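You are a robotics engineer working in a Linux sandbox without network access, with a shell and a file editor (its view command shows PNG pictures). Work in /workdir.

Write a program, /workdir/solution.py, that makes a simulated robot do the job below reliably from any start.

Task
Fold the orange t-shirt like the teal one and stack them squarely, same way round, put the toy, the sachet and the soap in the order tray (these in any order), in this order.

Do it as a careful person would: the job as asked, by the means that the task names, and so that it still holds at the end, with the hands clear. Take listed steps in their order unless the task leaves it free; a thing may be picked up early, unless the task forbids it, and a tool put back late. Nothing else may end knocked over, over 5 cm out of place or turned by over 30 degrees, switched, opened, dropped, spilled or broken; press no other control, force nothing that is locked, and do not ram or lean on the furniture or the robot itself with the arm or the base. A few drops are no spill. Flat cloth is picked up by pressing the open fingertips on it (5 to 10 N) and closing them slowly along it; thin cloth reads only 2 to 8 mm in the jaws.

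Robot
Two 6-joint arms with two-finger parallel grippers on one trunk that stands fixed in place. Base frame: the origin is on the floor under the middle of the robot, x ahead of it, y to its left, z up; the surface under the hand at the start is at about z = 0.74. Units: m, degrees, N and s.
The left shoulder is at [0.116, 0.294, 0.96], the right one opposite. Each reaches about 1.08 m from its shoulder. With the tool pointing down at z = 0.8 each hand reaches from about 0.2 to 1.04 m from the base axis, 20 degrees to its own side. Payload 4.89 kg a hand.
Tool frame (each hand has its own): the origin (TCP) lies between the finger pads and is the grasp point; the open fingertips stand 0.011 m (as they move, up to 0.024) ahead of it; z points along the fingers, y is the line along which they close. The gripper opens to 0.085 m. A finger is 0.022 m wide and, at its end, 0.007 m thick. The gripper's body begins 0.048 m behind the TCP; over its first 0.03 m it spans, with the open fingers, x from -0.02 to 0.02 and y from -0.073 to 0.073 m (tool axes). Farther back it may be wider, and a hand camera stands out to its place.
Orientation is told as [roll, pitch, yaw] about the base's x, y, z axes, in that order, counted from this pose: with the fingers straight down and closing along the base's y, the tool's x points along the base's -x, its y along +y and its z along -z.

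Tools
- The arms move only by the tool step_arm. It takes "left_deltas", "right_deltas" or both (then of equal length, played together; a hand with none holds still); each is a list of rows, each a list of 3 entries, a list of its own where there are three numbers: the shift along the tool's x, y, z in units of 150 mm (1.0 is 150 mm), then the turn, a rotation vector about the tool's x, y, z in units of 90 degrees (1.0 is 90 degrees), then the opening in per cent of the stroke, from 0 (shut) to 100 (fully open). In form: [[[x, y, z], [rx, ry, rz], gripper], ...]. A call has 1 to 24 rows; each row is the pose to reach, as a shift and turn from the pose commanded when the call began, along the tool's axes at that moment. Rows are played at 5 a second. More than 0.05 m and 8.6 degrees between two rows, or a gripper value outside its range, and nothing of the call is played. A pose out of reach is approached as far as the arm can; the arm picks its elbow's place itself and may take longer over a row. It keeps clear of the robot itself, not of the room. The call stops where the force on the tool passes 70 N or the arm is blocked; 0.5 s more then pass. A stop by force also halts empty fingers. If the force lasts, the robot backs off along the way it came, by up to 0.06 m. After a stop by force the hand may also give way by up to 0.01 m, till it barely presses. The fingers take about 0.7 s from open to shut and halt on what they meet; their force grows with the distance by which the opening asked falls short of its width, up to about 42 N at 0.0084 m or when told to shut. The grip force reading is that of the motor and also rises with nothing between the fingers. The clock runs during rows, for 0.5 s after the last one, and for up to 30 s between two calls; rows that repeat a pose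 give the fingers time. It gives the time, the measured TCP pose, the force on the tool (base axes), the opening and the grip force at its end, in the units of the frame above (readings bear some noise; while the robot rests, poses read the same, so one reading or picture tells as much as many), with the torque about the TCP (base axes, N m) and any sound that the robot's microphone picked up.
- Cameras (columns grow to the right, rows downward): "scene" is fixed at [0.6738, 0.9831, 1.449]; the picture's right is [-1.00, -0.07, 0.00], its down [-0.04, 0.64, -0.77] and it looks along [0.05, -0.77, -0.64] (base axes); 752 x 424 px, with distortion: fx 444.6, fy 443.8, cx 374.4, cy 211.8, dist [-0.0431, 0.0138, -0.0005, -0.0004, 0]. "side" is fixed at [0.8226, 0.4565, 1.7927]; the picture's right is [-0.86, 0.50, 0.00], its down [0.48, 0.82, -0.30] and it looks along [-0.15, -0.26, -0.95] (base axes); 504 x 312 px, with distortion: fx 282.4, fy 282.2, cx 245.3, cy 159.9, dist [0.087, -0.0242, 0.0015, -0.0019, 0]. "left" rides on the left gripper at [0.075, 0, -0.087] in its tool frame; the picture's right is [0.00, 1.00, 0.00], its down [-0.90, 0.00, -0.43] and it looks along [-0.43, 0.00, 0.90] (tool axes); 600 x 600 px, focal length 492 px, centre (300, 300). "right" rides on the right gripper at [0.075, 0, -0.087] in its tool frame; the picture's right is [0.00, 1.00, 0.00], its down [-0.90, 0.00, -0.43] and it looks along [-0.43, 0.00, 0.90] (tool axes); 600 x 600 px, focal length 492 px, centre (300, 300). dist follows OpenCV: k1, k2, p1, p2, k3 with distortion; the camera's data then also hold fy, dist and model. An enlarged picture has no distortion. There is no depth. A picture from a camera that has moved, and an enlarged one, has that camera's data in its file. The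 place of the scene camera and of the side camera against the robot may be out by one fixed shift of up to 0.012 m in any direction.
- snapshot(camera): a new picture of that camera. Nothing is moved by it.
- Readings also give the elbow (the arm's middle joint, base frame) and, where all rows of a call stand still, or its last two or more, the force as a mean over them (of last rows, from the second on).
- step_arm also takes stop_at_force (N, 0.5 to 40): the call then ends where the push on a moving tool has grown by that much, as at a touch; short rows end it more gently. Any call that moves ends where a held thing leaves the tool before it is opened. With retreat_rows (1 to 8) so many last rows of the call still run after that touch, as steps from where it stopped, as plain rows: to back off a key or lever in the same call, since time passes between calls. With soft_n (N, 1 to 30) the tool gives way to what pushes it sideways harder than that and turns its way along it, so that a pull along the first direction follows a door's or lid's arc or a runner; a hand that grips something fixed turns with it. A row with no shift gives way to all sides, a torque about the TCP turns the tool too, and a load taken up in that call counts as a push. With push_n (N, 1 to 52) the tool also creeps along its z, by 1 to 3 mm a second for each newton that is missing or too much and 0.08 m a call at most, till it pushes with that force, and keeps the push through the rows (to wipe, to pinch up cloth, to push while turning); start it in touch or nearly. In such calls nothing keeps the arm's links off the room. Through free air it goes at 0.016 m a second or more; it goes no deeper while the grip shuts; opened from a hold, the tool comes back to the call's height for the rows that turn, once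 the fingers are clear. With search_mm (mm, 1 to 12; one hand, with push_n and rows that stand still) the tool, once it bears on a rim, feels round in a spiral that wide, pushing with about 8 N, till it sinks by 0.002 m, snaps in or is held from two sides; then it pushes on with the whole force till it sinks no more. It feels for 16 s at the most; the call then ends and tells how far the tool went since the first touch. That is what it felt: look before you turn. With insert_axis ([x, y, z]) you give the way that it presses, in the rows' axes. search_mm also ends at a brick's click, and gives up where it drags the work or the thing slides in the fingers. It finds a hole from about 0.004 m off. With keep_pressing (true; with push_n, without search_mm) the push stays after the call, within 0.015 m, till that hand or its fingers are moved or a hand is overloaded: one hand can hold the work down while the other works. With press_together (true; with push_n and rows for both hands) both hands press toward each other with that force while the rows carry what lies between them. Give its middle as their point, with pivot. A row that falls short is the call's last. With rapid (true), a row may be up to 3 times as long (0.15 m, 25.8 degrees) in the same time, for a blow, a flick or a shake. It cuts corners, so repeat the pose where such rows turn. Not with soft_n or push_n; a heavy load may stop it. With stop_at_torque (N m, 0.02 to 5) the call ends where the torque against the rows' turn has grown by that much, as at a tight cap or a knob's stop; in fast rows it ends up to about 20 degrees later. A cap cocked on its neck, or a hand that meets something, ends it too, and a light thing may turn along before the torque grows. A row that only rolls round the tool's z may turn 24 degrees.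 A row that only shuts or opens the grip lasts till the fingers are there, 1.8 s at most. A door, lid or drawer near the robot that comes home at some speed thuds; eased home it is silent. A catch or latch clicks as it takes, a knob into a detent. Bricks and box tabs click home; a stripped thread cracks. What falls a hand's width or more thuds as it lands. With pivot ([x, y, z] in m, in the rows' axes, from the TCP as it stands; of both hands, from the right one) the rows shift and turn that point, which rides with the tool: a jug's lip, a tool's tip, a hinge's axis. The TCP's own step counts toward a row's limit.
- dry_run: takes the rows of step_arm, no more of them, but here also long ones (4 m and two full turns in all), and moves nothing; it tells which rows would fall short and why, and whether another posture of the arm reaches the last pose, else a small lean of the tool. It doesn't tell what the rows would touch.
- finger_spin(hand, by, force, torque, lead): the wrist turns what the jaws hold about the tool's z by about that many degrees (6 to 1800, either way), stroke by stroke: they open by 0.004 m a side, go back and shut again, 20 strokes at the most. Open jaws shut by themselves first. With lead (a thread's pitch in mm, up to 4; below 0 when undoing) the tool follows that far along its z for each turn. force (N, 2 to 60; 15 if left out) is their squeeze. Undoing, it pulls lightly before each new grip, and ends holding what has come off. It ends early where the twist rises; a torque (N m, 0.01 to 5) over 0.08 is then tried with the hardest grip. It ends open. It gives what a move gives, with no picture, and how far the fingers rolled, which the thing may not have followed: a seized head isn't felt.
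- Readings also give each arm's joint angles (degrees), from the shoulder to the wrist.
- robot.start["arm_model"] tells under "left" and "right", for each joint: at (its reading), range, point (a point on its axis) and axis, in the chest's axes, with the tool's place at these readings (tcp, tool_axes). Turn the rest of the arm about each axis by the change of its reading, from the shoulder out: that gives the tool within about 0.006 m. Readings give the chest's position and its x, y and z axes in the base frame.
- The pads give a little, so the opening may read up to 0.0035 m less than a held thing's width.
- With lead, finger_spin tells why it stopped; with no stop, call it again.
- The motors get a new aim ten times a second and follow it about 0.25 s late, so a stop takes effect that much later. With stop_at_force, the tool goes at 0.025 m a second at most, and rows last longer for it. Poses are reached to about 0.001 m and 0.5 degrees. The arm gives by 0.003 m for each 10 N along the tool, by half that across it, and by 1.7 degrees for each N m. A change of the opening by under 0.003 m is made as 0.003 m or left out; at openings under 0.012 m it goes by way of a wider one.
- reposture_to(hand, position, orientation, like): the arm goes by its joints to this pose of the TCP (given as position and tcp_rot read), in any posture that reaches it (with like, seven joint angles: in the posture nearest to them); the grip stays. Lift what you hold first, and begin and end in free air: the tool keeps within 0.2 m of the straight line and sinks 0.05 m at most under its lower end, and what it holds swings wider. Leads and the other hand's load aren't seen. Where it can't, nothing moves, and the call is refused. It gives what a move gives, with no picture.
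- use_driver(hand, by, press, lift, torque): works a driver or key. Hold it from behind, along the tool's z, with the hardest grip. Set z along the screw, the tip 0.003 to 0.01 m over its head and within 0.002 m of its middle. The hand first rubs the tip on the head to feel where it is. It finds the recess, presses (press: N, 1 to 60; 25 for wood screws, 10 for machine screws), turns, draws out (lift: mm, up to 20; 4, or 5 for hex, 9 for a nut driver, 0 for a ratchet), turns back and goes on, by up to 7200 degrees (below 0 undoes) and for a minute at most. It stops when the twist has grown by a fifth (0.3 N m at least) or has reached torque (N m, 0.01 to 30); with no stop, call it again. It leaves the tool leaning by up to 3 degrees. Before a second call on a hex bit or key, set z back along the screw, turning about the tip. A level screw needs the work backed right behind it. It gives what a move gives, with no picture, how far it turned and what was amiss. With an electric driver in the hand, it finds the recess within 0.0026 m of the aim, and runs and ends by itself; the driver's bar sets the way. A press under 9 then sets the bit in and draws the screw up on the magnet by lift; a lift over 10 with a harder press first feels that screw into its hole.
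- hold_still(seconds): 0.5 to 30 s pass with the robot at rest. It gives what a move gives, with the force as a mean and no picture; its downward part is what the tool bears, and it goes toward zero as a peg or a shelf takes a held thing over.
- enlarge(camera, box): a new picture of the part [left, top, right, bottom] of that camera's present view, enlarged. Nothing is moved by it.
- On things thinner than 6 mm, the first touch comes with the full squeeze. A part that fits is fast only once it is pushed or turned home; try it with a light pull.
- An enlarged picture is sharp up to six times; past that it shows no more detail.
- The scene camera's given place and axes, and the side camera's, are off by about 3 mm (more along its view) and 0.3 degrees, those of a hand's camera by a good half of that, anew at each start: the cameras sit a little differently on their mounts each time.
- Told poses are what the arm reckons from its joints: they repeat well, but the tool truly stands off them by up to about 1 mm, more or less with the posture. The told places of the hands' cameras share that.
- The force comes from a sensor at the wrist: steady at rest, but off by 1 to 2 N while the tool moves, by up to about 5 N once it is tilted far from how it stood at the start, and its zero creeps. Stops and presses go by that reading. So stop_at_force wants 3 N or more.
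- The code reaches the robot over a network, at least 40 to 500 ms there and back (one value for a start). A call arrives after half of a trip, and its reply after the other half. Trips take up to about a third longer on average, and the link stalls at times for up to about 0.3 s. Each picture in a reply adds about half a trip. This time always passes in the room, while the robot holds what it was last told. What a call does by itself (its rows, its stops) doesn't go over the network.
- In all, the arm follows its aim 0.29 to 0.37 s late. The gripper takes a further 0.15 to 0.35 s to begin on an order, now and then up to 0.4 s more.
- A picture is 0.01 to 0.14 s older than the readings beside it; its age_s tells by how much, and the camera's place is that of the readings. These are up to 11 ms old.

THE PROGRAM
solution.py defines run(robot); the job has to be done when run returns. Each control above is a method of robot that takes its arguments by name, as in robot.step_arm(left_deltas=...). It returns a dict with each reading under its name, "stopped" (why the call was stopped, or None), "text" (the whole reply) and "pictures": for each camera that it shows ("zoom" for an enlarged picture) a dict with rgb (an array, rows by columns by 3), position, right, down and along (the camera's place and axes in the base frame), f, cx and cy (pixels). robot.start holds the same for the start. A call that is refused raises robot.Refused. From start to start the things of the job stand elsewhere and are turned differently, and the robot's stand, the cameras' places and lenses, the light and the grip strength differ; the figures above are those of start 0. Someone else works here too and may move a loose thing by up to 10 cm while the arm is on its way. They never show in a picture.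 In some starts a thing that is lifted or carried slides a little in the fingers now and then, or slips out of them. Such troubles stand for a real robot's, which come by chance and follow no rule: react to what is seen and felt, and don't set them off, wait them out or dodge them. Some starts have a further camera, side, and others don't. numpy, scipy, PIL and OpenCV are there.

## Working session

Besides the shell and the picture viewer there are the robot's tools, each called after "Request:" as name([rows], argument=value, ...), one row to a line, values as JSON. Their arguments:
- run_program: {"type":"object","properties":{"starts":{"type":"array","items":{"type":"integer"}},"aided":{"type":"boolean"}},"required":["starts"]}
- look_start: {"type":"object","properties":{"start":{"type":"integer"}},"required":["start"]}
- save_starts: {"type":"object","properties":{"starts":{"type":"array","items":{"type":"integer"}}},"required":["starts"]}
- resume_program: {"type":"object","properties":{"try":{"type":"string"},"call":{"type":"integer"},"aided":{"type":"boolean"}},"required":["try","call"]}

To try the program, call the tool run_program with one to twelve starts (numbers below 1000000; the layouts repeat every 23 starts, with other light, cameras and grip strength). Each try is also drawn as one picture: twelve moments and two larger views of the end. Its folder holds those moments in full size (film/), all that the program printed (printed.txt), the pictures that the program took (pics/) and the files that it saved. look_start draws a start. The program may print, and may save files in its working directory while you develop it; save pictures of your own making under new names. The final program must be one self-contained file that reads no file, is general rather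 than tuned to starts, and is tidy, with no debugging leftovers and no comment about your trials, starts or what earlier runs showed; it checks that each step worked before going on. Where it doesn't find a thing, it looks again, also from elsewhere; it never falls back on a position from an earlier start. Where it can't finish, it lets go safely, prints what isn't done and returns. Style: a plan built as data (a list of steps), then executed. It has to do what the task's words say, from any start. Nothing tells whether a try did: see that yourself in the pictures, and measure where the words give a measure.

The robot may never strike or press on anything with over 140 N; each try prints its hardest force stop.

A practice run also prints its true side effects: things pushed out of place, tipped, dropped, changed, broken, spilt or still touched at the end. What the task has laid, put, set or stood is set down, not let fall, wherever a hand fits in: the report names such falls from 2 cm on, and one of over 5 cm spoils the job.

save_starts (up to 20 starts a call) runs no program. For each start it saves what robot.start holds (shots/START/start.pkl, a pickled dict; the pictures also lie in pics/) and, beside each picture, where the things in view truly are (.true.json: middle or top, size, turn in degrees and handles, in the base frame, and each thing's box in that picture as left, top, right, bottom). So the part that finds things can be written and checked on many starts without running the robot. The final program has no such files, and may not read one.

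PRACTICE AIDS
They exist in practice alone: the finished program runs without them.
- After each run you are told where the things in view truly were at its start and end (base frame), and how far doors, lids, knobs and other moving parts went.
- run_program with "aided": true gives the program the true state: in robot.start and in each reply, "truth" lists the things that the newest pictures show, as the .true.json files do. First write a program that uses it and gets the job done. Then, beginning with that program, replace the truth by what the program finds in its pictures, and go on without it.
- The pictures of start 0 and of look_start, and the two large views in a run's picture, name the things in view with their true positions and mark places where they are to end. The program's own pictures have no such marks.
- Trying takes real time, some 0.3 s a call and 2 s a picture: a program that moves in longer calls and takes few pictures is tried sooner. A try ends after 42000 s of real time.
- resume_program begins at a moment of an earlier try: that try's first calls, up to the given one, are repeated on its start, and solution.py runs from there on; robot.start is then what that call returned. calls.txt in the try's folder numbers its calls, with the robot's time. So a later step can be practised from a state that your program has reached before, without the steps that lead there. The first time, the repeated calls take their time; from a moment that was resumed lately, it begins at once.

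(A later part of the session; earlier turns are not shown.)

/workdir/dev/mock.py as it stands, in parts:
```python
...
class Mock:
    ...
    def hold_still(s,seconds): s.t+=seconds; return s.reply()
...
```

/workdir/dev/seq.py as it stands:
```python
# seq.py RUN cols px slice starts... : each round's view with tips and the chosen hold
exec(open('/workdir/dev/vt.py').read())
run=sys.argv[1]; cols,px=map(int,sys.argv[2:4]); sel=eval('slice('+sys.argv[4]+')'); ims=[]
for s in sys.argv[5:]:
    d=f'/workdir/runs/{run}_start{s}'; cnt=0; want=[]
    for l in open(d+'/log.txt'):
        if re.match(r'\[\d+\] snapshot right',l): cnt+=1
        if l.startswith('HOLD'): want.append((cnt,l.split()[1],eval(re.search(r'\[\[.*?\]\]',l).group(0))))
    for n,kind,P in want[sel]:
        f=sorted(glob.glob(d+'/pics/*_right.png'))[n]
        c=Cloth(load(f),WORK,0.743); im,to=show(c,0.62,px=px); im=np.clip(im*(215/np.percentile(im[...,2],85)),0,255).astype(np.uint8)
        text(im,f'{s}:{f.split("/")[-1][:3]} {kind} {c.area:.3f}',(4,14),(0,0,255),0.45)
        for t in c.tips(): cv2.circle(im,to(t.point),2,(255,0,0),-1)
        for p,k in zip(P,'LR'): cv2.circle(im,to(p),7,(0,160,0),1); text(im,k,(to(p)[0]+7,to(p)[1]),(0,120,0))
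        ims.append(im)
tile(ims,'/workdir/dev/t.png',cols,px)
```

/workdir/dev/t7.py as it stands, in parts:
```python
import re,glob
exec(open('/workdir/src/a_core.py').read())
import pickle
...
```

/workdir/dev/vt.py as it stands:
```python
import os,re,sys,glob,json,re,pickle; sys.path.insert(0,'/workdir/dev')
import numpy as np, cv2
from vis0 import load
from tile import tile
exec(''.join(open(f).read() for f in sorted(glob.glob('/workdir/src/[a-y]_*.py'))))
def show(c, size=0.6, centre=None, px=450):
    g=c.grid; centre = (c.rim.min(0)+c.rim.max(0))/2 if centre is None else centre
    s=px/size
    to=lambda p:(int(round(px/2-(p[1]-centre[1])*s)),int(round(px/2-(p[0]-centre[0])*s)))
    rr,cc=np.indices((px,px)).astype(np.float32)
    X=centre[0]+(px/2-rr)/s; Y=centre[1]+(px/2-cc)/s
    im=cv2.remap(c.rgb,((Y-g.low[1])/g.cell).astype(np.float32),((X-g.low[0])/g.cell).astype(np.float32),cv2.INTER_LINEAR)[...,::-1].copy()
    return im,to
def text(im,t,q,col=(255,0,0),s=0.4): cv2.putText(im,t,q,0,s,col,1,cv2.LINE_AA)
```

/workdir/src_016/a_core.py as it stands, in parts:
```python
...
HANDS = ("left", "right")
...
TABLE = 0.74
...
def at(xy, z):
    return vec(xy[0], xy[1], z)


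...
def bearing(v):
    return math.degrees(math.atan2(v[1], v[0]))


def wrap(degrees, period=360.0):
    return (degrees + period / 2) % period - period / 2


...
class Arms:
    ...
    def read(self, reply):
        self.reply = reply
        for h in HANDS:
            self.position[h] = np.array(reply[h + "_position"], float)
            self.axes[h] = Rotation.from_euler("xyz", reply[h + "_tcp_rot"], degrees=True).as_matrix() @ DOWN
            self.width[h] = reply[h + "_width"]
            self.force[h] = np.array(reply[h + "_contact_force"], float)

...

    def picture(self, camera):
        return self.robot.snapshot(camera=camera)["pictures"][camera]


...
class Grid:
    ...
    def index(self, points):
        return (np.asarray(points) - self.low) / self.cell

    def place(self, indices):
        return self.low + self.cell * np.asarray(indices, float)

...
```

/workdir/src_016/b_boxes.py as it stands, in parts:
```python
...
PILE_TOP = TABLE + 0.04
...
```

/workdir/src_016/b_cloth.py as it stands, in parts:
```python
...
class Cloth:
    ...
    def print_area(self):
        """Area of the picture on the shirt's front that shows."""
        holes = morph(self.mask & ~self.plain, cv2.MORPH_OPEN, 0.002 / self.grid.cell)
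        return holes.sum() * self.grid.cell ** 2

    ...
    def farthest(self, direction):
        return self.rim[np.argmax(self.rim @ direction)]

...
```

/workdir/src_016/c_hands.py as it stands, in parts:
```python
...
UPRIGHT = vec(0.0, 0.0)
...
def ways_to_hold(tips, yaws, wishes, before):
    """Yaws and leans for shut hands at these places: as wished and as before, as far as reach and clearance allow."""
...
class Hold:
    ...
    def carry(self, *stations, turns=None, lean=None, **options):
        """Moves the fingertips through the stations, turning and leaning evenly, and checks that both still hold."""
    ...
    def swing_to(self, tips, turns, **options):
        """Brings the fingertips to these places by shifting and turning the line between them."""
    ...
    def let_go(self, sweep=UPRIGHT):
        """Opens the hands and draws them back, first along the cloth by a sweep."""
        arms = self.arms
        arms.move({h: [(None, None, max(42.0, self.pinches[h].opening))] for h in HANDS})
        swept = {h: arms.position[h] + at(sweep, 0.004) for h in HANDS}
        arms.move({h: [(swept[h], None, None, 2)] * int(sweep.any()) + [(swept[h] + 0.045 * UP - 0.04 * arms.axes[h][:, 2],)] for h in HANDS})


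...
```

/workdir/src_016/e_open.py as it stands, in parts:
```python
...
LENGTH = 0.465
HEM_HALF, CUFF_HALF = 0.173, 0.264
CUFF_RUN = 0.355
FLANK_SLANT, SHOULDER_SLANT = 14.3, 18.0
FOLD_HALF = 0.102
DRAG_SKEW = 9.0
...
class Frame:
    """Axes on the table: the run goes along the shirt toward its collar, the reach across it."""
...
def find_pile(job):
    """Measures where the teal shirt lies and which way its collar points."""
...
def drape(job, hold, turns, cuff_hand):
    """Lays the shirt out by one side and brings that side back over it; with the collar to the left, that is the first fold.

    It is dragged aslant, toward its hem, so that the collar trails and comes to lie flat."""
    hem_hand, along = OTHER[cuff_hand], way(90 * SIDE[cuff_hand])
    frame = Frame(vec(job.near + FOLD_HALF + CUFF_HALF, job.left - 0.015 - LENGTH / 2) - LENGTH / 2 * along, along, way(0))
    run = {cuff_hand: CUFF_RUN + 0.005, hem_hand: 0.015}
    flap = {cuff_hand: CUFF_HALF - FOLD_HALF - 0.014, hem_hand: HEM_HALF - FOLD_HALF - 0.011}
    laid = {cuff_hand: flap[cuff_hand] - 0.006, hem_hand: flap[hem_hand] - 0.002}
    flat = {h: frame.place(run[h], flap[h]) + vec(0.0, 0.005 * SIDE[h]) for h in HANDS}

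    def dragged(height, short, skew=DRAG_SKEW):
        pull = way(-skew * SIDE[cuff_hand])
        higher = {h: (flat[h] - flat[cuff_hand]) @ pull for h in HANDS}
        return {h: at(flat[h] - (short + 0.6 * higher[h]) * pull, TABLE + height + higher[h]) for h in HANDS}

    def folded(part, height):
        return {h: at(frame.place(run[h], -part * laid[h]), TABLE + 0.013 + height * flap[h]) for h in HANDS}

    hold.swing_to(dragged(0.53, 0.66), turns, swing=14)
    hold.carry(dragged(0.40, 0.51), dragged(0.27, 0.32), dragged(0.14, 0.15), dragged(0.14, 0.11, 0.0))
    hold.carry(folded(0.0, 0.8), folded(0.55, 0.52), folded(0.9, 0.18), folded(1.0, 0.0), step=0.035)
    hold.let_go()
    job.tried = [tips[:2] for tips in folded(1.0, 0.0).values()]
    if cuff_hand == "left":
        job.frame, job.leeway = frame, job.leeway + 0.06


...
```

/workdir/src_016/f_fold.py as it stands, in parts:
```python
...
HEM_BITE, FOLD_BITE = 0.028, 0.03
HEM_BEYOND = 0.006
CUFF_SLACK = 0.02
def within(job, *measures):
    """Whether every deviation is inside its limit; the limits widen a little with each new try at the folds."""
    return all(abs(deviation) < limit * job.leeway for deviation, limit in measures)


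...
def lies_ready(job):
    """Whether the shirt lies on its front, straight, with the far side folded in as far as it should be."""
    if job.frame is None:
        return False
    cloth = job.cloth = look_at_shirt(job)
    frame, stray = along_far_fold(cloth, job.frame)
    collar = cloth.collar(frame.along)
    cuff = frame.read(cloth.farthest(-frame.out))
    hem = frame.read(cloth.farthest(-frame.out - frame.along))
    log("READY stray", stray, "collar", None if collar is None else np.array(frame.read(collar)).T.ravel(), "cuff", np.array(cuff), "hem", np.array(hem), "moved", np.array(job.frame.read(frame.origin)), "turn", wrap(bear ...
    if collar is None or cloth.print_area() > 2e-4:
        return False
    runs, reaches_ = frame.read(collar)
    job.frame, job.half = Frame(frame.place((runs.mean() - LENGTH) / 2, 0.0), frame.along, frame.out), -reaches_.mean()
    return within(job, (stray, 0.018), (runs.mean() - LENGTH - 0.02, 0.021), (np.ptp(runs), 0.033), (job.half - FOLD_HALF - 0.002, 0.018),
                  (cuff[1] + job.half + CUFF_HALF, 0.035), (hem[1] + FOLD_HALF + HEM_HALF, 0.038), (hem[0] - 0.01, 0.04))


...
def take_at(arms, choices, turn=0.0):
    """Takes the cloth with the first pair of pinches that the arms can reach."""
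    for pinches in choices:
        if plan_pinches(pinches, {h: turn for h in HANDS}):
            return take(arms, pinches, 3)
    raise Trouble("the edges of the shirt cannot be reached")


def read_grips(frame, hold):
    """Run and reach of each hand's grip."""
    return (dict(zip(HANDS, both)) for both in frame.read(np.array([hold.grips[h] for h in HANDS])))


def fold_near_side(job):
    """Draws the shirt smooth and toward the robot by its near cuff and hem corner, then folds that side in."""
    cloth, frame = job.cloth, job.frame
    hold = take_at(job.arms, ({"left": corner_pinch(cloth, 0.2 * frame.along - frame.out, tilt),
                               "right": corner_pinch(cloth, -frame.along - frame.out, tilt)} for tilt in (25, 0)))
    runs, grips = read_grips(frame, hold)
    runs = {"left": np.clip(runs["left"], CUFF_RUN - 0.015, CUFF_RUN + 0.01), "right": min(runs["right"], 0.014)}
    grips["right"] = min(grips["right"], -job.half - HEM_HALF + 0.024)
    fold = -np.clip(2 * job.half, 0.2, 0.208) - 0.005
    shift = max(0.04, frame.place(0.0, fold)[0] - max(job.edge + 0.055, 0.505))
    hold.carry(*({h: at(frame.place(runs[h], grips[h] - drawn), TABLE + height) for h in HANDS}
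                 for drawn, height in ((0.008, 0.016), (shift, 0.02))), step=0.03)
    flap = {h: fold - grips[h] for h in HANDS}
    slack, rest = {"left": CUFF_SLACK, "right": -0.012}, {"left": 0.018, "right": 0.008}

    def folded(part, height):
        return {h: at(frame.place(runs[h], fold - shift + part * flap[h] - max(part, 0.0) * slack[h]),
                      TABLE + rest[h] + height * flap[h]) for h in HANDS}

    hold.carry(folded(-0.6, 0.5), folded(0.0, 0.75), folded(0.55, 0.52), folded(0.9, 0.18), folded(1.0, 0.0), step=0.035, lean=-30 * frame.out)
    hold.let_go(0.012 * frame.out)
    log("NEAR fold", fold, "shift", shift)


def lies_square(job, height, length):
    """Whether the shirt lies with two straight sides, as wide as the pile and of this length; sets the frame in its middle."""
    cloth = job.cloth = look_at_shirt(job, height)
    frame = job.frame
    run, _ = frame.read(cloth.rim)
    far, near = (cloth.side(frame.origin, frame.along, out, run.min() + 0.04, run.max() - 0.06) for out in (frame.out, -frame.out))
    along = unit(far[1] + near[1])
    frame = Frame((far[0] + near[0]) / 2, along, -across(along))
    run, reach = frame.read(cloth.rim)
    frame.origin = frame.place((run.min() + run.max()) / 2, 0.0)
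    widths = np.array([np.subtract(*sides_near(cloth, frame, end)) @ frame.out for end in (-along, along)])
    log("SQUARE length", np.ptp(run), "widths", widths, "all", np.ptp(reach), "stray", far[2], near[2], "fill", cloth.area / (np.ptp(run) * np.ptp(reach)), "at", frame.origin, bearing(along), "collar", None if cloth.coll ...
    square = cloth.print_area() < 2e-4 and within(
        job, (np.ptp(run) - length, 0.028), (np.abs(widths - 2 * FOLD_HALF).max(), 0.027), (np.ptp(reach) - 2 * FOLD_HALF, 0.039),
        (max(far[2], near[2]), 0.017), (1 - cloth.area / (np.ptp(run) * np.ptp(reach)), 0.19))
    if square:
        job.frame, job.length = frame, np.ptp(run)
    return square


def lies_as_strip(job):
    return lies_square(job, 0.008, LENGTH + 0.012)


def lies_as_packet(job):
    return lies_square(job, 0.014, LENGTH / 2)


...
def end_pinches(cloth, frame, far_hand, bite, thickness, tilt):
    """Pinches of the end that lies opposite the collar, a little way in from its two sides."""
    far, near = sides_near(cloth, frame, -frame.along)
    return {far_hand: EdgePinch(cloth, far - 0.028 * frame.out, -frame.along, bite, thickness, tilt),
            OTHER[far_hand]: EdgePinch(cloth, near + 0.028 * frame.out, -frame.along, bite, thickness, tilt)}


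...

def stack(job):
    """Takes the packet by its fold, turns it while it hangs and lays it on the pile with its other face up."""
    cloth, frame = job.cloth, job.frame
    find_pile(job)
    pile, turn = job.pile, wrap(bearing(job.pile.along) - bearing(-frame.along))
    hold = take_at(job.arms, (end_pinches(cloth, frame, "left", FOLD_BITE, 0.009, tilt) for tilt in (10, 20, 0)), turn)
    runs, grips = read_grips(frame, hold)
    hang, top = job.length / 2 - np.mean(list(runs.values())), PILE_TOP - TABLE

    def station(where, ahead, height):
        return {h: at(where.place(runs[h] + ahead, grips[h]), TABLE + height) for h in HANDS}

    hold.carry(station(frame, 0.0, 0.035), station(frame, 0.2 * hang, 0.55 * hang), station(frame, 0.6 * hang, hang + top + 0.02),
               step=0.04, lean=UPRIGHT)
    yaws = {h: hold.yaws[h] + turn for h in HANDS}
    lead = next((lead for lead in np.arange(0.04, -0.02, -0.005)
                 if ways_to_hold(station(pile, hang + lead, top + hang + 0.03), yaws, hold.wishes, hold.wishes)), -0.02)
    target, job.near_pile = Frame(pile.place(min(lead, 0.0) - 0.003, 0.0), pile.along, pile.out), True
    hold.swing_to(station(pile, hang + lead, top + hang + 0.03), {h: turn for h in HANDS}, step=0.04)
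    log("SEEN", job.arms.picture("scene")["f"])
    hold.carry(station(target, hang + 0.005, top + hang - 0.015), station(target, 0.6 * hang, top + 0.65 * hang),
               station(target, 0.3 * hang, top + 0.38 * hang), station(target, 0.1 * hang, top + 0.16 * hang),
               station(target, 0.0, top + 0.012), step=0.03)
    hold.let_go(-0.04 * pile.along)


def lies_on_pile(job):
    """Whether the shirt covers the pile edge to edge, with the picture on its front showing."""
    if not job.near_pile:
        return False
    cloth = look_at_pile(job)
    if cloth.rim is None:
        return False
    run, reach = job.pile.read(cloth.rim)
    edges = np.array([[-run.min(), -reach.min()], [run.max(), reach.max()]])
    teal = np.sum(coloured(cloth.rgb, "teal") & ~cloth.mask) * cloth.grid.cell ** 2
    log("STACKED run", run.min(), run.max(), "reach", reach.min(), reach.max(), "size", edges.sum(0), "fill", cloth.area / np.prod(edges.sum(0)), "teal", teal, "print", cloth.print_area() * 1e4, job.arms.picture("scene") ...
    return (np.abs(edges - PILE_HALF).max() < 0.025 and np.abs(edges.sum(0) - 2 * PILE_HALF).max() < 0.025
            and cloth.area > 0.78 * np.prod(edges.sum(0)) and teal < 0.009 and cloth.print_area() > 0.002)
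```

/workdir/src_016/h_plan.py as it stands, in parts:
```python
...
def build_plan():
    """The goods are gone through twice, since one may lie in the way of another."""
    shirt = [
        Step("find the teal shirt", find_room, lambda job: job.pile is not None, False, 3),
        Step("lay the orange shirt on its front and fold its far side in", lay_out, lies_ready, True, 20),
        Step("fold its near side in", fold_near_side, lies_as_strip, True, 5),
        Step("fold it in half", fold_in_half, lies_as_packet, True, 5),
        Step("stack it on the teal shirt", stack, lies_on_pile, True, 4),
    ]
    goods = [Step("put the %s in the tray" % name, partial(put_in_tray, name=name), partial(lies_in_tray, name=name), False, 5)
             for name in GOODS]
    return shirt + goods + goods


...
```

View /workdir/dev/t.png

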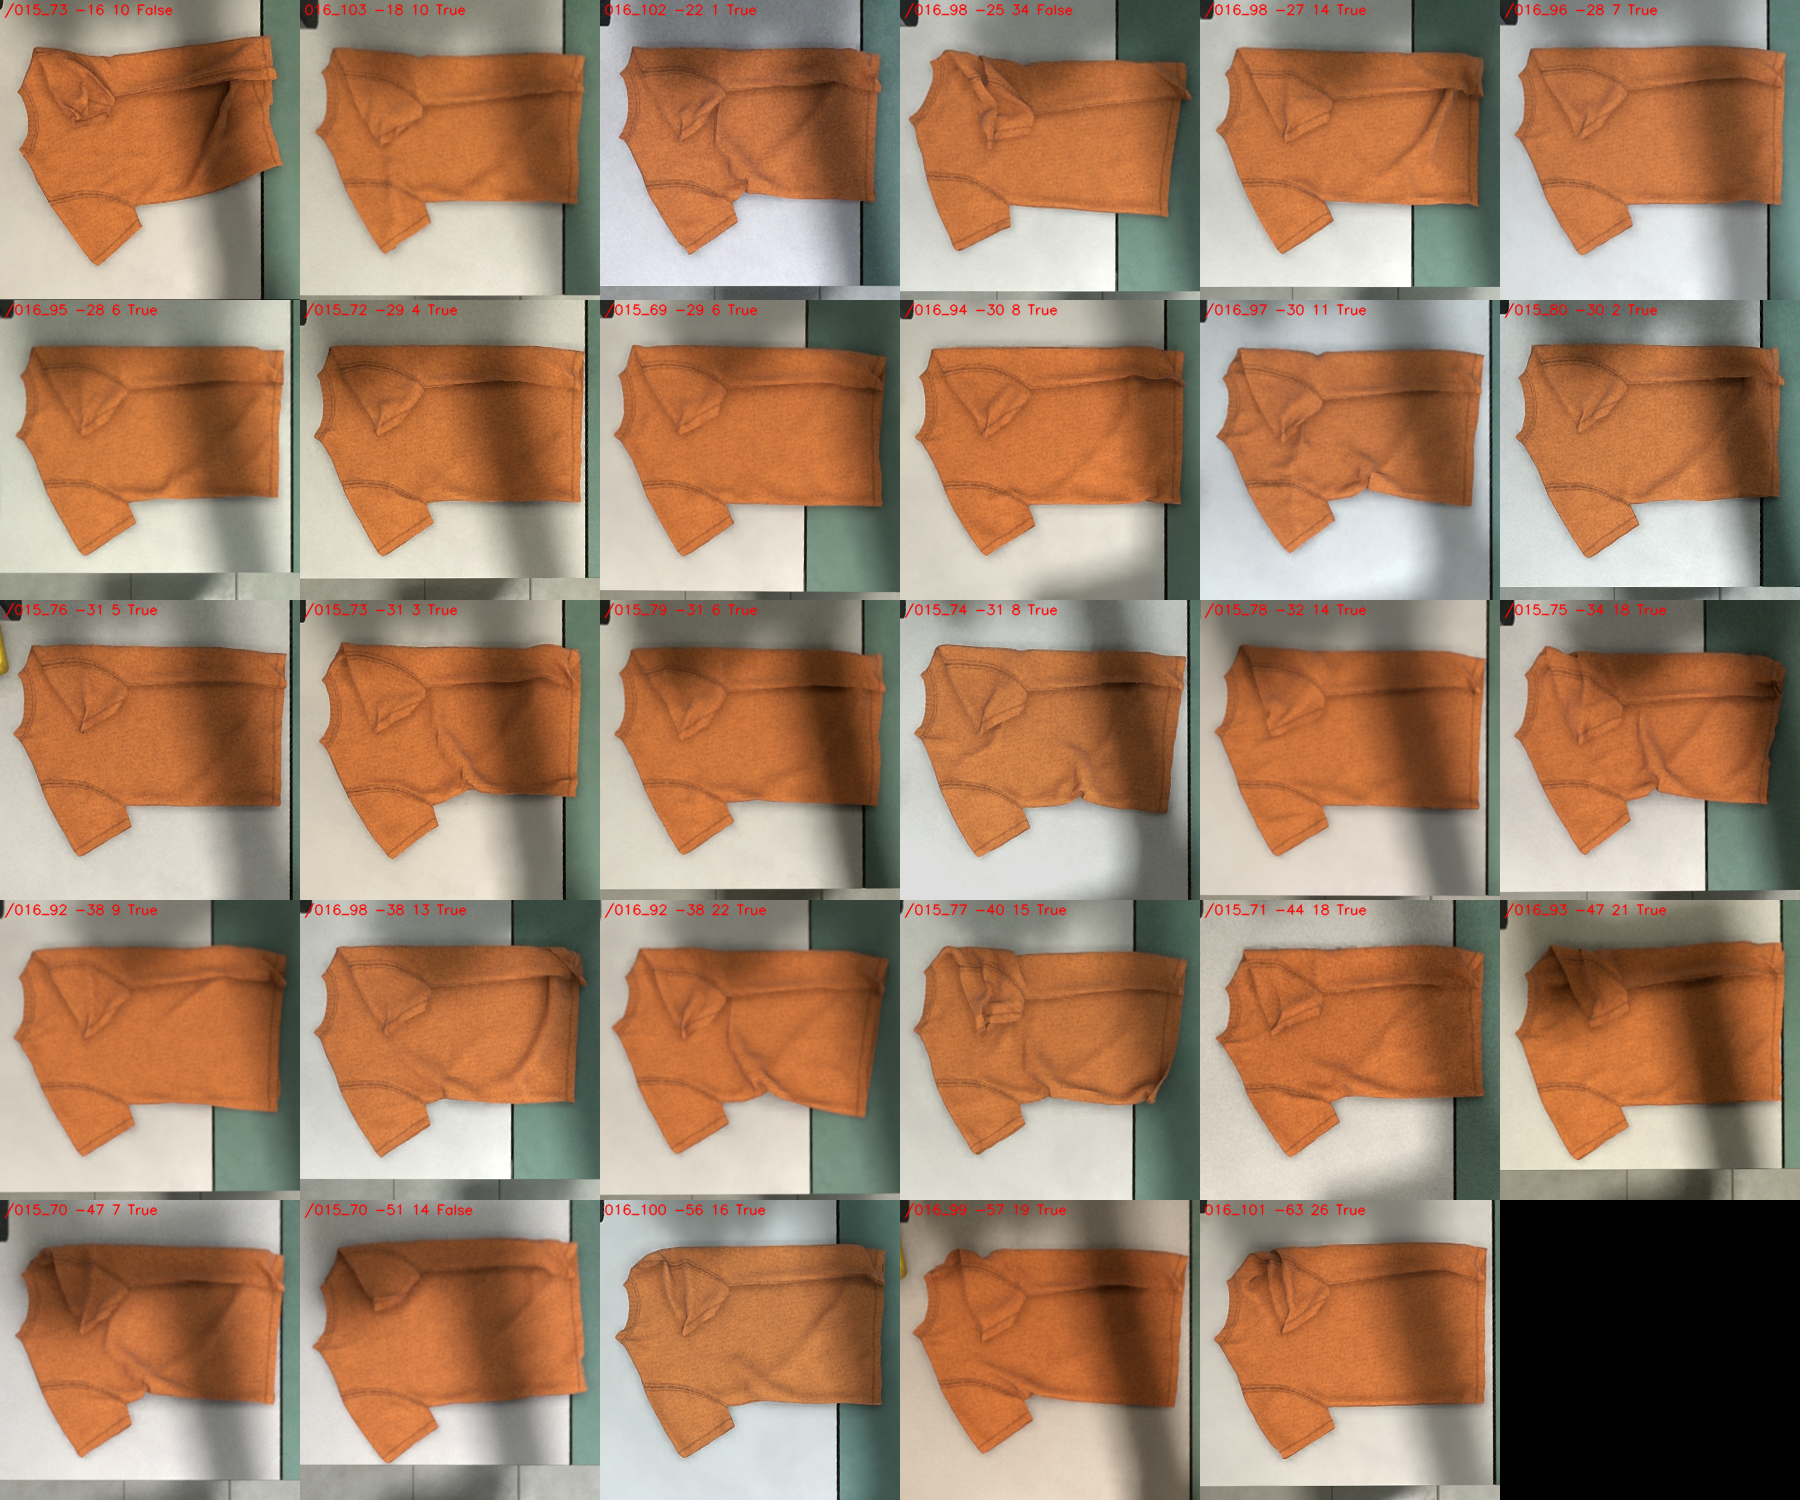

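```bash
cd /workdir; python3 - <<'E'
def sub(f,a,b):
    s=open(f).read(); assert s.count(a)==1,(f,a,s.count(a)); open(f,'w').write(s.replace(a,b))
e,f='src/e_open.py','src/f_fold.py'
sub(e,'FOLD_HALF = 0.102','FOLD_HALF = 0.097')
sub(e,'run = {cuff_hand: CUFF_RUN + 0.005, hem_hand: 0.015}','run = {cuff_hand: CUFF_RUN + 0.002, hem_hand: 0.011}')
sub(e,'laid = {cuff_hand: flap[cuff_hand] - 0.006,','laid = {cuff_hand: flap[cuff_hand] - 0.015,')
sub(f,'HEM_BEYOND = 0.006','HEM_BEYOND = 0.014')
sub(f,'{"left": CUFF_SLACK, "right": -0.012}','{"left": CUFF_SLACK, "right": -0.004}')
sub(f,'fold = -np.clip(2 * job.half, 0.2, 0.208) - 0.005','fold = -2 * np.clip(job.half, FOLD_HALF - 0.001, FOLD_HALF + 0.002) - 0.005')
sub(f,'''    hem = frame.read(cloth.farthest(-frame.out - frame.along))
''','''    hem = frame.read(cloth.farthest(-frame.out - frame.along))
    corner = frame.read(cloth.farthest(frame.out + frame.along))
''')
sub(f,'"cuff", np.array(cuff),','"short", sum(corner) - (0 if collar is None else frame.read(collar)[0].mean()), "print", cloth.print_area() * 1e4, "cuff", np.array(cuff),')
sub(f,'''    runs, reaches_ = frame.read(collar)
    job.frame, job.half = Frame(frame.place((runs.mean() - LENGTH) / 2, 0.0), frame.along, frame.out), -reaches_.mean()
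    return within(job, (stray, 0.018), (runs.mean() - LENGTH - 0.02, 0.021), (np.ptp(runs), 0.033), (job.half - FOLD_HALF - 0.002, 0.018),
                  (cuff[1] + job.half + CUFF_HALF, 0.035), (hem[1] + FOLD_HALF + HEM_HALF, 0.038), (hem[0] - 0.01, 0.04))
''','''    runs, reach = frame.read(collar)
    length, job.half = runs.mean(), -reach.mean()
    job.frame = Frame(frame.place((length - LENGTH) / 2, 0.0), frame.along, frame.out)
    return within(job, (stray, 0.018), (length - LENGTH - 0.02, 0.021), (np.ptp(runs), 0.028), (job.half - FOLD_HALF - 0.004, 0.018),
                  (length - sum(corner) - 0.021, 0.021), (cuff[1] + job.half + CUFF_HALF, 0.035),
                  (hem[1] + FOLD_HALF + HEM_HALF, 0.038), (hem[0] - 0.01, 0.04))
''')
sub(f,'def lies_square(job, height, length):','def lies_square(job, height, length, width):')
sub(f,'two straight sides, as wide as the pile and of this length; sets','two straight sides and is of this length and width; sets')
sub(f,'(np.abs(widths - 2 * FOLD_HALF).max(), 0.027), (np.ptp(reach) - 2 * FOLD_HALF, 0.039)','(np.abs(widths - width).max(), 0.024), (np.ptp(reach) - width, 0.033)')
sub(f,'lies_square(job, 0.008, LENGTH + 0.012)','lies_square(job, 0.008, LENGTH + 0.012, 2 * FOLD_HALF)')
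sub(f,'lies_square(job, 0.014, LENGTH / 2)','lies_square(job, 0.014, LENGTH / 2, 2 * FOLD_HALF + 0.008)')
s=open(f).read(); a=s.index('def stack('); b=s.index('def lies_on_pile(')
s=s[:a]+'''def stack(job):
    """Takes the packet by its fold, turns it while it hangs and lays it on the pile with its other face up."""
    cloth, frame = job.cloth, job.frame
    find_pile(job)
    pile, turn = job.pile, wrap(bearing(job.pile.along) - bearing(-frame.along))
    hold = take_at(job.arms, (end_pinches(cloth, frame, "left", FOLD_BITE, 0.009, tilt) for tilt in (10, 20, 0)), turn)
    runs, grips = read_grips(frame, hold)
    fold, top = np.mean(list(runs.values())), PILE_TOP - TABLE
    hang = job.length / 2 - fold

    def station(where, ahead, height):
        return {h: at(where.place(fold + ahead, grips[h]), TABLE + height) for h in HANDS}

    hold.carry(station(frame, 0.0, 0.035), station(frame, 0.2 * hang, 0.55 * hang), station(frame, 0.6 * hang, hang + top + 0.02),
               step=0.04, lean=UPRIGHT)
    yaws = {h: hold.yaws[h] + turn for h in HANDS}
    lead = next((lead for lead in np.arange(0.04, -0.02, -0.005)
                 if ways_to_hold(station(pile, hang + lead, top + hang + 0.03), yaws, hold.wishes, hold.wishes)), -0.02)
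    target, job.near_pile = Frame(pile.place(min(lead, 0.0) - 0.003, -0.001), pile.along, pile.out), True
    hold.swing_to(station(pile, hang + lead, top + hang + 0.03), {h: turn for h in HANDS}, step=0.04)
    job.arms.settle()
    hold.carry(station(target, hang + 0.005, top + hang - 0.015), station(target, 0.6 * hang, top + 0.65 * hang),
               station(target, 0.3 * hang, top + 0.38 * hang), station(target, 0.1 * hang, top + 0.16 * hang),
               station(target, 0.0, top + 0.012), step=0.03)
    hold.let_go(-0.04 * pile.along)


'''+s[b:]
open(f,'w').write(s)
sub('src/a_core.py','''    def picture(self, camera):''','''    def settle(self):
        """Lets a hanging thing stop swinging."""
        self.read(self.robot.hold_still(seconds=1.0))

    def picture(self, camera):''')
sub('src/h_plan.py','lies_ready, True, 20)','lies_ready, True, 24)')
E
grep -h "hold_still" runs/*/log.txt | head -3; grep -l hold_still runs/*/calls.txt | head -3; grep -A12 "STEP 6" runs/016_start93/log.txt | head -0; sed -n '/STEP 5/,$p' runs/016_start93/log.txt | cut -c1-220 | grep -v TRUTH | head -90
```

```text
STEP 5 put the soap in the tray
[82] 1r t=176.3 real=3 r [0.646,-0.32,1.09] [0,0,0] F[-0.1,-0.1,-0.4] w0.085 g0.0  
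[83] 1r t=177.3 real=2 l [0.703,0.336,1.178] [0,15,-7] F[-0.1,0.4,0.9] w0.085 g0.0  
[84] snapshot left t=None real=1
[85] 4r t=179.1 real=3 l [0.978,0.252,0.91] [0,-9,-11] F[0.2,-0.6,-0.3] w0.085 g0.0  
[86] snapshot left t=None real=1
PLACE soap [ 0.034 -0.003] 42.5 0.017 [1.09  0.227] -16.732 []
[87] 4r t=181.7 real=4 l [0.785,0.26,1.149] [0,0,-12] F[0.4,0.5,0.5] w0.085 g0.1  
[88] snapshot left t=None real=1
[89] 4r t=183.3 real=4 l [0.903,0.3,0.838] [0,-10,6] F[0.2,-0.3,1.4] w0.085 g0.0  
[90] snapshot left t=None real=1
[91] 6r t=186.2 real=6 l [0.901,0.301,0.799] [0,-10,7] F[0.1,-0.6,0.8] w0.0507 g0.0  
[92] 1r t=187.8 real=4 l [0.901,0.301,0.785] [0,-10,7] F[0.7,-0.6,1.0] w0.0507 g0.1 STOP stopped in row 1 (left hand): the force on the tool changed by as much as was asked; the c 
TROUBLE the fingers met something beside the soap
[93] 1r t=189.1 real=3 l [0.901,0.302,0.784] [0,-10,7] F[0.8,-0.2,1.0] w0.0581 g0.0 | r [0.646,-0.32,1.09] [0,0,0] F[0.3,-0.4,-0.2] w0.085 g0.0  
[94] 2r t=190.3 real=4 l [0.892,0.301,0.834] [0,-10,7] F[0.1,-0.8,0.4] w0.0581 g0.0 | r [0.646,-0.32,1.14] [0,0,0] F[0.2,-0.1,-0.3] w0.085 g0.0  
[95] 3r t=192.2 real=5 l [0.993,0.246,0.903] [0,-14,-10] F[0.2,-0.7,0.3] w0.0846 g0.1  
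[96] snapshot left t=None real=2
STEP 5 put the soap in the tray
[97] 1r t=193.4 real=3 r [0.646,-0.319,1.089] [0,0,0] F[0.8,-0.2,-0.6] w0.085 g0.1  
[98] 1r t=194.3 real=3 l [0.992,0.246,0.905] [0,-14,-10] F[0.8,-0.3,0.2] w0.0846 g0.1  
[99] snapshot left t=None real=2
PLACE soap [ 0.034 -0.003] 42.5 0.017 [1.089 0.226] -16.79 []
[100] 4r t=196.2 real=7 l [0.782,0.259,1.15] [0,0,-12] F[-0.2,-0.4,0.5] w0.0846 g0.0  
[101] snapshot left t=None real=3
[102] 4r t=198.0 real=6 l [0.896,0.252,0.836] [0,-10,-5] F[1.0,-0.7,0.2] w0.0846 g0.0  
[103] snapshot left t=None real=2
[104] 6r t=200.0 real=7 l [0.896,0.252,0.799] [0,-10,-5] F[0.3,-0.4,1.1] w0.0507 g0.0  
[105] 1r t=201.9 real=8 l [0.896,0.252,0.769] [0,-10,-5] F[0.1,-0.4,0.6] w0.0507 g0.1  
[106] 1r t=203.3 real=6 l [0.896,0.252,0.769] [0,-10,-5] F[0.3,-0.4,0.6] w0.0378 g20.9  
[107] 3r t=204.6 real=4 l [0.896,0.252,0.815] [0,-10,-5] F[0.0,-0.6,0.0] w0.0378 g20.0  
[108] 7r t=206.7 real=9 l [1.084,0.225,0.818] [0,-42,-16] F[0.7,-0.5,0.7] w0.0378 g20.5  
[109] 1r t=209.1 real=12 l [1.084,0.224,0.775] [0,-42,-16] F[0.8,-1.1,1.1] w0.0378 g20.5  
[110] 1r t=210.3 real=4 l [1.084,0.225,0.775] [0,-43,-16] F[0.8,-1.2,1.4] w0.0452 g0.2  
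[111] 2r t=211.4 real=3 l [1.052,0.234,0.811] [0,-43,-16] F[1.4,-1.2,0.6] w0.0452 g0.1  
[112] 3r t=212.8 real=6 l [0.991,0.245,0.906] [0,-14,-11] F[0.6,-0.8,1.0] w0.085 g0.1  
[113] snapshot left t=None real=2
STEP 6 put the sachet in the tray
[114] 1r t=213.9 real=3 r [0.647,-0.319,1.09] [0,0,0] F[-0.2,0.1,-0.6] w0.085 g0.1  
[115] 1r t=214.8 real=3 l [0.992,0.245,0.904] [0,-14,-11] F[0.6,-0.9,0.5] w0.085 g0.1  
[116] snapshot left t=None real=2
PLACE sachet [-0.036  0.037] 22.5 0.014 [1.089 0.227] -16.851 ['soap']
[117] 4r t=216.6 real=4 l [0.782,0.262,1.149] [0,0,-12] F[0.5,0.0,-0.3] w0.085 g0.1  
[118] snapshot left t=None real=2
[119] 4r t=219.1 real=7 l [0.946,0.388,0.838] [0,-9,-7] F[0.4,-0.7,0.3] w0.085 g0.1  
[120] snapshot left t=None real=2
[121] 6r t=221.9 real=8 l [0.95,0.392,0.797] [0,-10,-7] F[0.0,-0.5,0.8] w0.0554 g0.0  
[122] 1r t=223.8 real=5 l [0.95,0.391,0.769] [0,-10,-7] F[0.1,-0.5,0.8] w0.0554 g0.2  
[123] 1r t=225.0 real=5 l [0.95,0.391,0.769] [0,-10,-7] F[0.3,-0.7,1.3] w0.0382 g27.5  
[124] 3r t=226.1 real=5 l [0.949,0.391,0.807] [0,-10,-7] F[0.2,-0.4,0.6] w0.0398 g0.1 STOP stopped in row 3 (left hand): the held thing left the tool; the commanded pose is now the  
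TROUBLE the sachet did not come up
[125] 1r t=227.2 real=3 l [0.949,0.391,0.807] [0,-10,-7] F[0.6,-0.1,0.9] w0.0468 g0.0 | r [0.647,-0.319,1.09] [0,0,0] F[-0.1,-1.0,0.0] w0.085 g0.1  
[126] 2r t=228.2 real=3 l [0.941,0.392,0.856] [0,-10,-7] F[0.6,-0.9,0.1] w0.0468 g0.0 | r [0.647,-0.319,1.14] [0,0,0] F[0.0,-0.6,-0.7] w0.085 g0.1  
[127] 2r t=229.9 real=5 l [0.991,0.244,0.905] [0,-14,-11] F[0.5,-0.6,0.9] w0.085 g0.1  
[128] snapshot left t=None real=2
STEP 6 put the sachet in the tray
[129] 1r t=231.0 real=4 r [0.646,-0.319,1.091] [0,0,0] F[0.0,-0.7,-0.4] w0.085 g0.1  
[130] 1r t=231.8 real=5 l [0.992,0.246,0.904] [0,-14,-11] F[-0.1,-0.6,0.8] w0.085 g0.1  
[131] snapshot left t=None real=1
PLACE sachet [-0.036  0.037] 22.5 0.014 [1.089 0.227] -16.765 ['soap']
[132] 4r t=233.6 real=6 l [0.784,0.262,1.151] [0,0,-12] F[0.3,-0.4,0.5] w0.085 g0.0  
[133] snapshot left t=None real=2
[134] 4r t=235.4 real=5 l [0.947,0.388,0.835] [0,-9,-8] F[0.3,-0.1,0.4] w0.085 g0.1  
[135] snapshot left t=None real=2
[136] 6r t=237.4 real=6 l [0.951,0.39,0.799] [0,-10,-7] F[-0.2,-0.9,0.9] w0.0554 g0.2  
[137] 1r t=239.3 real=5 l [0.95,0.39,0.768] [0,-10,-7] F[0.4,-0.4,0.8] w0.0554 g0.1  
[138] 1r t=241.3 real=10 l [0.949,0.39,0.768] [0,-10,-7] F[0.2,-0.7,0.9] w0.041 g7.7 STOP stopped in row 1 (left hand): the held thing left the tool; the commanded pose is now the  
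[139] 3r t=242.6 real=7 l [0.95,0.39,0.814] [0,-10,-7] F[-0.2,-0.7,0.2] w0.0554 g0.0  
TROUBLE the sachet did not come up
[140] 1r t=243.9 real=5 l [0.95,0.39,0.814] [0,-10,-7] F[-0.1,-0.8,0.6] w0.062 g0.0 | r [0.646,-0.319,1.09] [0,0,0] F[0.0,-0.6,-0.7] w0.085 g0.0  
[141] 2r t=245.0 real=5 l [0.942,0.391,0.864] [0,-10,-7] F[0.3,-0.9,0.4] w0.062 g0.0 | r [0.646,-0.319,1.14] [0,0,0] F[0.4,-0.5,-0.7] w0.085 g0.1  
[142] 2r t=246.7 real=7 l [0.992,0.245,0.904] [0,-14,-11] F[0.2,-0.2,0.6] w0.085 g0.1  
[143] snapshot left t=None real=1
STEP 6 put the sachet in the tray
[144] 1r t=247.8 real=2 r [0.646,-0.319,1.09] [0,0,0] F[0.2,-0.1,-0.3] w0.085 g0.1  
[145] 1r t=248.7 real=2 l [0.992,0.245,0.903] [0,-14,-11] F[0.1,-0.9,0.9] w0.085 g0.1  
[146] snapshot left t=None real=1
PLACE sachet [-0.036  0.037] 22.5 0.014 [1.089 0.227] -16.763 ['soap']
[147] 4r t=250.4 real=4 l [0.784,0.26,1.151] [0,0,-12] F[0.1,0.0,0.4] w0.085 g0.0  
[148] snapshot left t=None real=2
[149] 4r t=252.8 real=7 l [0.947,0.386,0.838] [0,-10,-6] F[-0.1,0.1,1.0] w0.085 g0.1  
[150] snapshot left t=None real=1
[151] 6r t=255.8 real=7 l [0.951,0.39,0.798] [0,-10,-6] F[0.4,-1.1,1.1] w0.055 g0.1  
[152] 1r t=257.6 real=6 l [0.949,0.39,0.769] [0,-10,-6] F[0.3,-1.0,0.8] w0.055 g0.1  
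[153] 1r t=258.9 real=5 l [0.95,0.39,0.769] [0,-10,-6] F[0.4,-0.9,1.2] w0.0406 g4.2  
[154] 1r t=260.5 real=9 l [0.95,0.39,0.769] [0,-10,-6] F[1.4,-1.2,2.8] w0.0386 g14.3  
[155] 3r t=261.8 real=6 l [0.949,0.39,0.813] [0,-10,-6] F[0.3,-0.1,0.0] w0.0386 g15.0  
[156] 5r t=263.7 real=6 l [1.041,0.278,0.819] [0,-23,-17] F[0.8,-0.7,1.1] w0.0386 g14.9  
[157] 1r t=266.1 real=8 l [1.041,0.28,0.775] [0,-23,-17] F[0.5,-0.9,2.0] w0.0386 g15.0  
[158] 1r t=267.4 real=4 l [1.041,0.28,0.775] [0,-23,-17] F[0.5,-0.6,1.3] w0.046 g0.0  
```

```bash
cd /workdir; for s in 95 96 100 102; do echo == $s; grep -B6 -A5 "TROUBLE" runs/016_start$s/log.txt | grep -v TRUTH | cut -c1-230; done; python3 dev/seq.py 016 4 400 None 102 92 98
```

```text
== 95
[80] 1r t=167.7 real=4 l [0.843,0.285,0.769] [0,-10,5] F[0.1,-0.9,1.0] w0.0312 g0.1  
[81] 1r t=169.4 real=3 l [0.843,0.285,0.769] [0,-10,5] F[0.0,-1.0,0.8] w0.0285 g0.1  
[82] 1r t=171.2 real=4 l [0.843,0.285,0.769] [0,-10,5] F[-0.2,-0.7,0.9] w0.0246 g0.1  
[83] 1r t=172.9 real=4 l [0.843,0.285,0.769] [0,-10,5] F[-0.3,-0.8,1.1] w0.0215 g0.1  
[84] 1r t=174.6 real=3 l [0.843,0.285,0.769] [0,-10,5] F[-0.1,-0.9,1.0] w0.0175 g0.1  
[85] 1r t=176.3 real=4 l [0.843,0.285,0.769] [0,-10,5] F[-0.2,-0.8,1.0] w0.0144 g0.0  
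TROUBLE the soap did not come up
[86] 1r t=177.9 real=3 l [0.843,0.285,0.769] [0,-10,5] F[-0.1,-1.0,0.9] w0.0324 g0.0 | r [0.594,-0.303,1.09] [0,0,0] F[0.0,-0.5,-0.2] w0.085 g0.0  
[87] 2r t=179.2 real=2 l [0.835,0.284,0.818] [0,-10,5] F[-0.2,-0.4,0.2] w0.0324 g0.0 | r [0.594,-0.303,1.14] [0,0,0] F[0.0,-0.4,-0.6] w0.085 g0.0  
[88] 3r t=181.3 real=4 l [0.981,0.314,0.905] [0,-15,-6] F[-0.5,-1.0,0.7] w0.085 g0.0  
[89] snapshot left t=None real=2
STEP 5 put the soap in the tray
== 96
[115] 1r t=227.1 real=5 l [0.722,0.208,0.769] [0,0,26] F[-0.4,0.5,0.3] w0.0439 g0.1  
[116] 1r t=228.6 real=4 l [0.722,0.208,0.769] [0,0,26] F[-0.2,0.4,0.3] w0.0281 g0.0  
[117] 1r t=230.2 real=5 l [0.722,0.208,0.769] [0,0,26] F[-0.4,0.4,0.3] w0.0252 g0.2  
[118] 1r t=232.0 real=5 l [0.722,0.208,0.769] [0,0,26] F[-0.3,0.5,0.4] w0.0213 g0.0  
[119] 1r t=233.7 real=6 l [0.722,0.208,0.769] [0,0,26] F[-0.5,0.5,0.4] w0.0179 g0.1  
[120] 1r t=235.2 real=4 l [0.722,0.208,0.769] [0,0,26] F[-0.5,0.4,0.4] w0.014 g0.0  
TROUBLE the toy did not come up
[121] 1r t=236.8 real=3 l [0.722,0.208,0.769] [0,0,26] F[-0.3,0.5,0.3] w0.032 g0.0 | r [0.52,-0.344,1.09] [0,0,0] F[0.1,-0.7,0.2] w0.0853 g0.0  
[122] 2r t=238.1 real=3 l [0.722,0.208,0.819] [0,0,26] F[0.2,0.3,-0.6] w0.032 g0.2 | r [0.52,-0.344,1.14] [0,0,0] F[0.4,-0.6,-0.3] w0.0853 g0.0  
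[123] 3r t=240.0 real=5 l [0.869,0.24,0.931] [0,10,-13] F[-0.5,0.4,-0.3] w0.0848 g0.0  
[124] snapshot left t=None real=2
STEP 7 put the toy in the tray
== 100
[110] 1r t=210.1 real=3 l [0.727,0.466,0.768] [0,0,4] F[-0.2,-0.4,0.3] w0.0325 g0.0  
[111] 1r t=211.7 real=4 l [0.727,0.466,0.768] [0,0,4] F[-0.3,-0.6,0.3] w0.0283 g0.1  
[112] 1r t=213.3 real=5 l [0.727,0.466,0.768] [0,0,4] F[-0.3,-0.3,0.1] w0.0253 g0.0  
[113] 1r t=214.9 real=3 l [0.727,0.466,0.768] [0,0,4] F[-0.1,-0.2,0.1] w0.0213 g0.0  
[114] 1r t=216.5 real=4 l [0.727,0.466,0.768] [0,0,4] F[-0.1,-0.2,0.3] w0.0184 g0.0  
[115] 1r t=218.1 real=4 l [0.727,0.466,0.768] [0,0,4] F[0.0,-0.4,0.0] w0.0144 g0.1  
TROUBLE the sachet did not come up
[116] 1r t=219.5 real=4 l [0.727,0.466,0.768] [0,0,4] F[-0.3,-0.3,0.2] w0.0325 g0.1 | r [0.52,-0.3,1.09] [0,0,0] F[0.1,0.4,0.1] w0.0851 g0.1  
[117] 2r t=220.7 real=3 l [0.727,0.466,0.818] [0,0,4] F[-1.0,-0.1,-0.4] w0.0325 g0.0 | r [0.52,-0.3,1.14] [0,0,0] F[0.0,0.5,-0.4] w0.0851 g0.0  
[118] 3r t=222.9 real=4 l [0.887,0.39,0.931] [0,11,-2] F[-0.9,-0.5,-0.5] w0.0851 g0.1  
[119] snapshot left t=None real=2
STEP 6 put the sachet in the tray
== 102
pinch left [0.861 0.067] yaw 47.958 lean [-3.348 -3.713]
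[12] snapshot right t=None real=1
pinch right [0.658 0.005] yaw -43.727 lean [ 0. -0.]
[13] 5r t=18.1 real=506 l [0.852,0.057,0.765] [0,5,48] F[0.4,-0.1,0.7] w0.0036 g34.7 | r [0.67,-0.004,0.77] [1,0,-44] F[1.0,1.3,11.2] w0.0024 g13.4  
[14] 17r t=22.1 real=154 l [0.445,-0.062,1.151] [0,0,86] F[-0.3,0.0,-0.4] w0.0036 g34.5 | r [0.425,-0.257,1.15] [0,0,79] F[0.3,0.2,0.2] w0.0 g0.1 STOP stopped in row 16 (right hand): the held thing left the tool; the commanded pos
TROUBLE the hands were stopped (stopped in row 16 (right hand): the held thing left the tool; the commanded pose is now the measured one)
[15] 5r t=23.9 real=129 r [0.569,-0.6,1.101] [0,0,0] F[0.3,0.3,0.2] w0.0847 g0.0  
[16] 16r t=27.8 real=268 l [0.887,-0.129,0.783] [-25,-3,84] F[-2.6,1.1,-0.2] w0.0036 g34.5  
[17] 1r t=29.3 real=115 l [0.887,-0.129,0.783] [-26,-3,84] F[-2.0,1.1,-0.2] w0.0324 g0.0 | r [0.569,-0.6,1.1] [0,0,0] F[0.4,0.1,0.5] w0.0847 g0.1  
[18] 2r t=30.4 real=79 l [0.865,-0.129,0.828] [-26,-3,84] F[-1.8,0.6,0.1] w0.0324 g0.0 | r [0.569,-0.6,1.15] [0,0,0] F[0.6,-0.1,-0.2] w0.0847 g0.0  
STEP 1 lay the orange shirt on its front and fold its far side in
```

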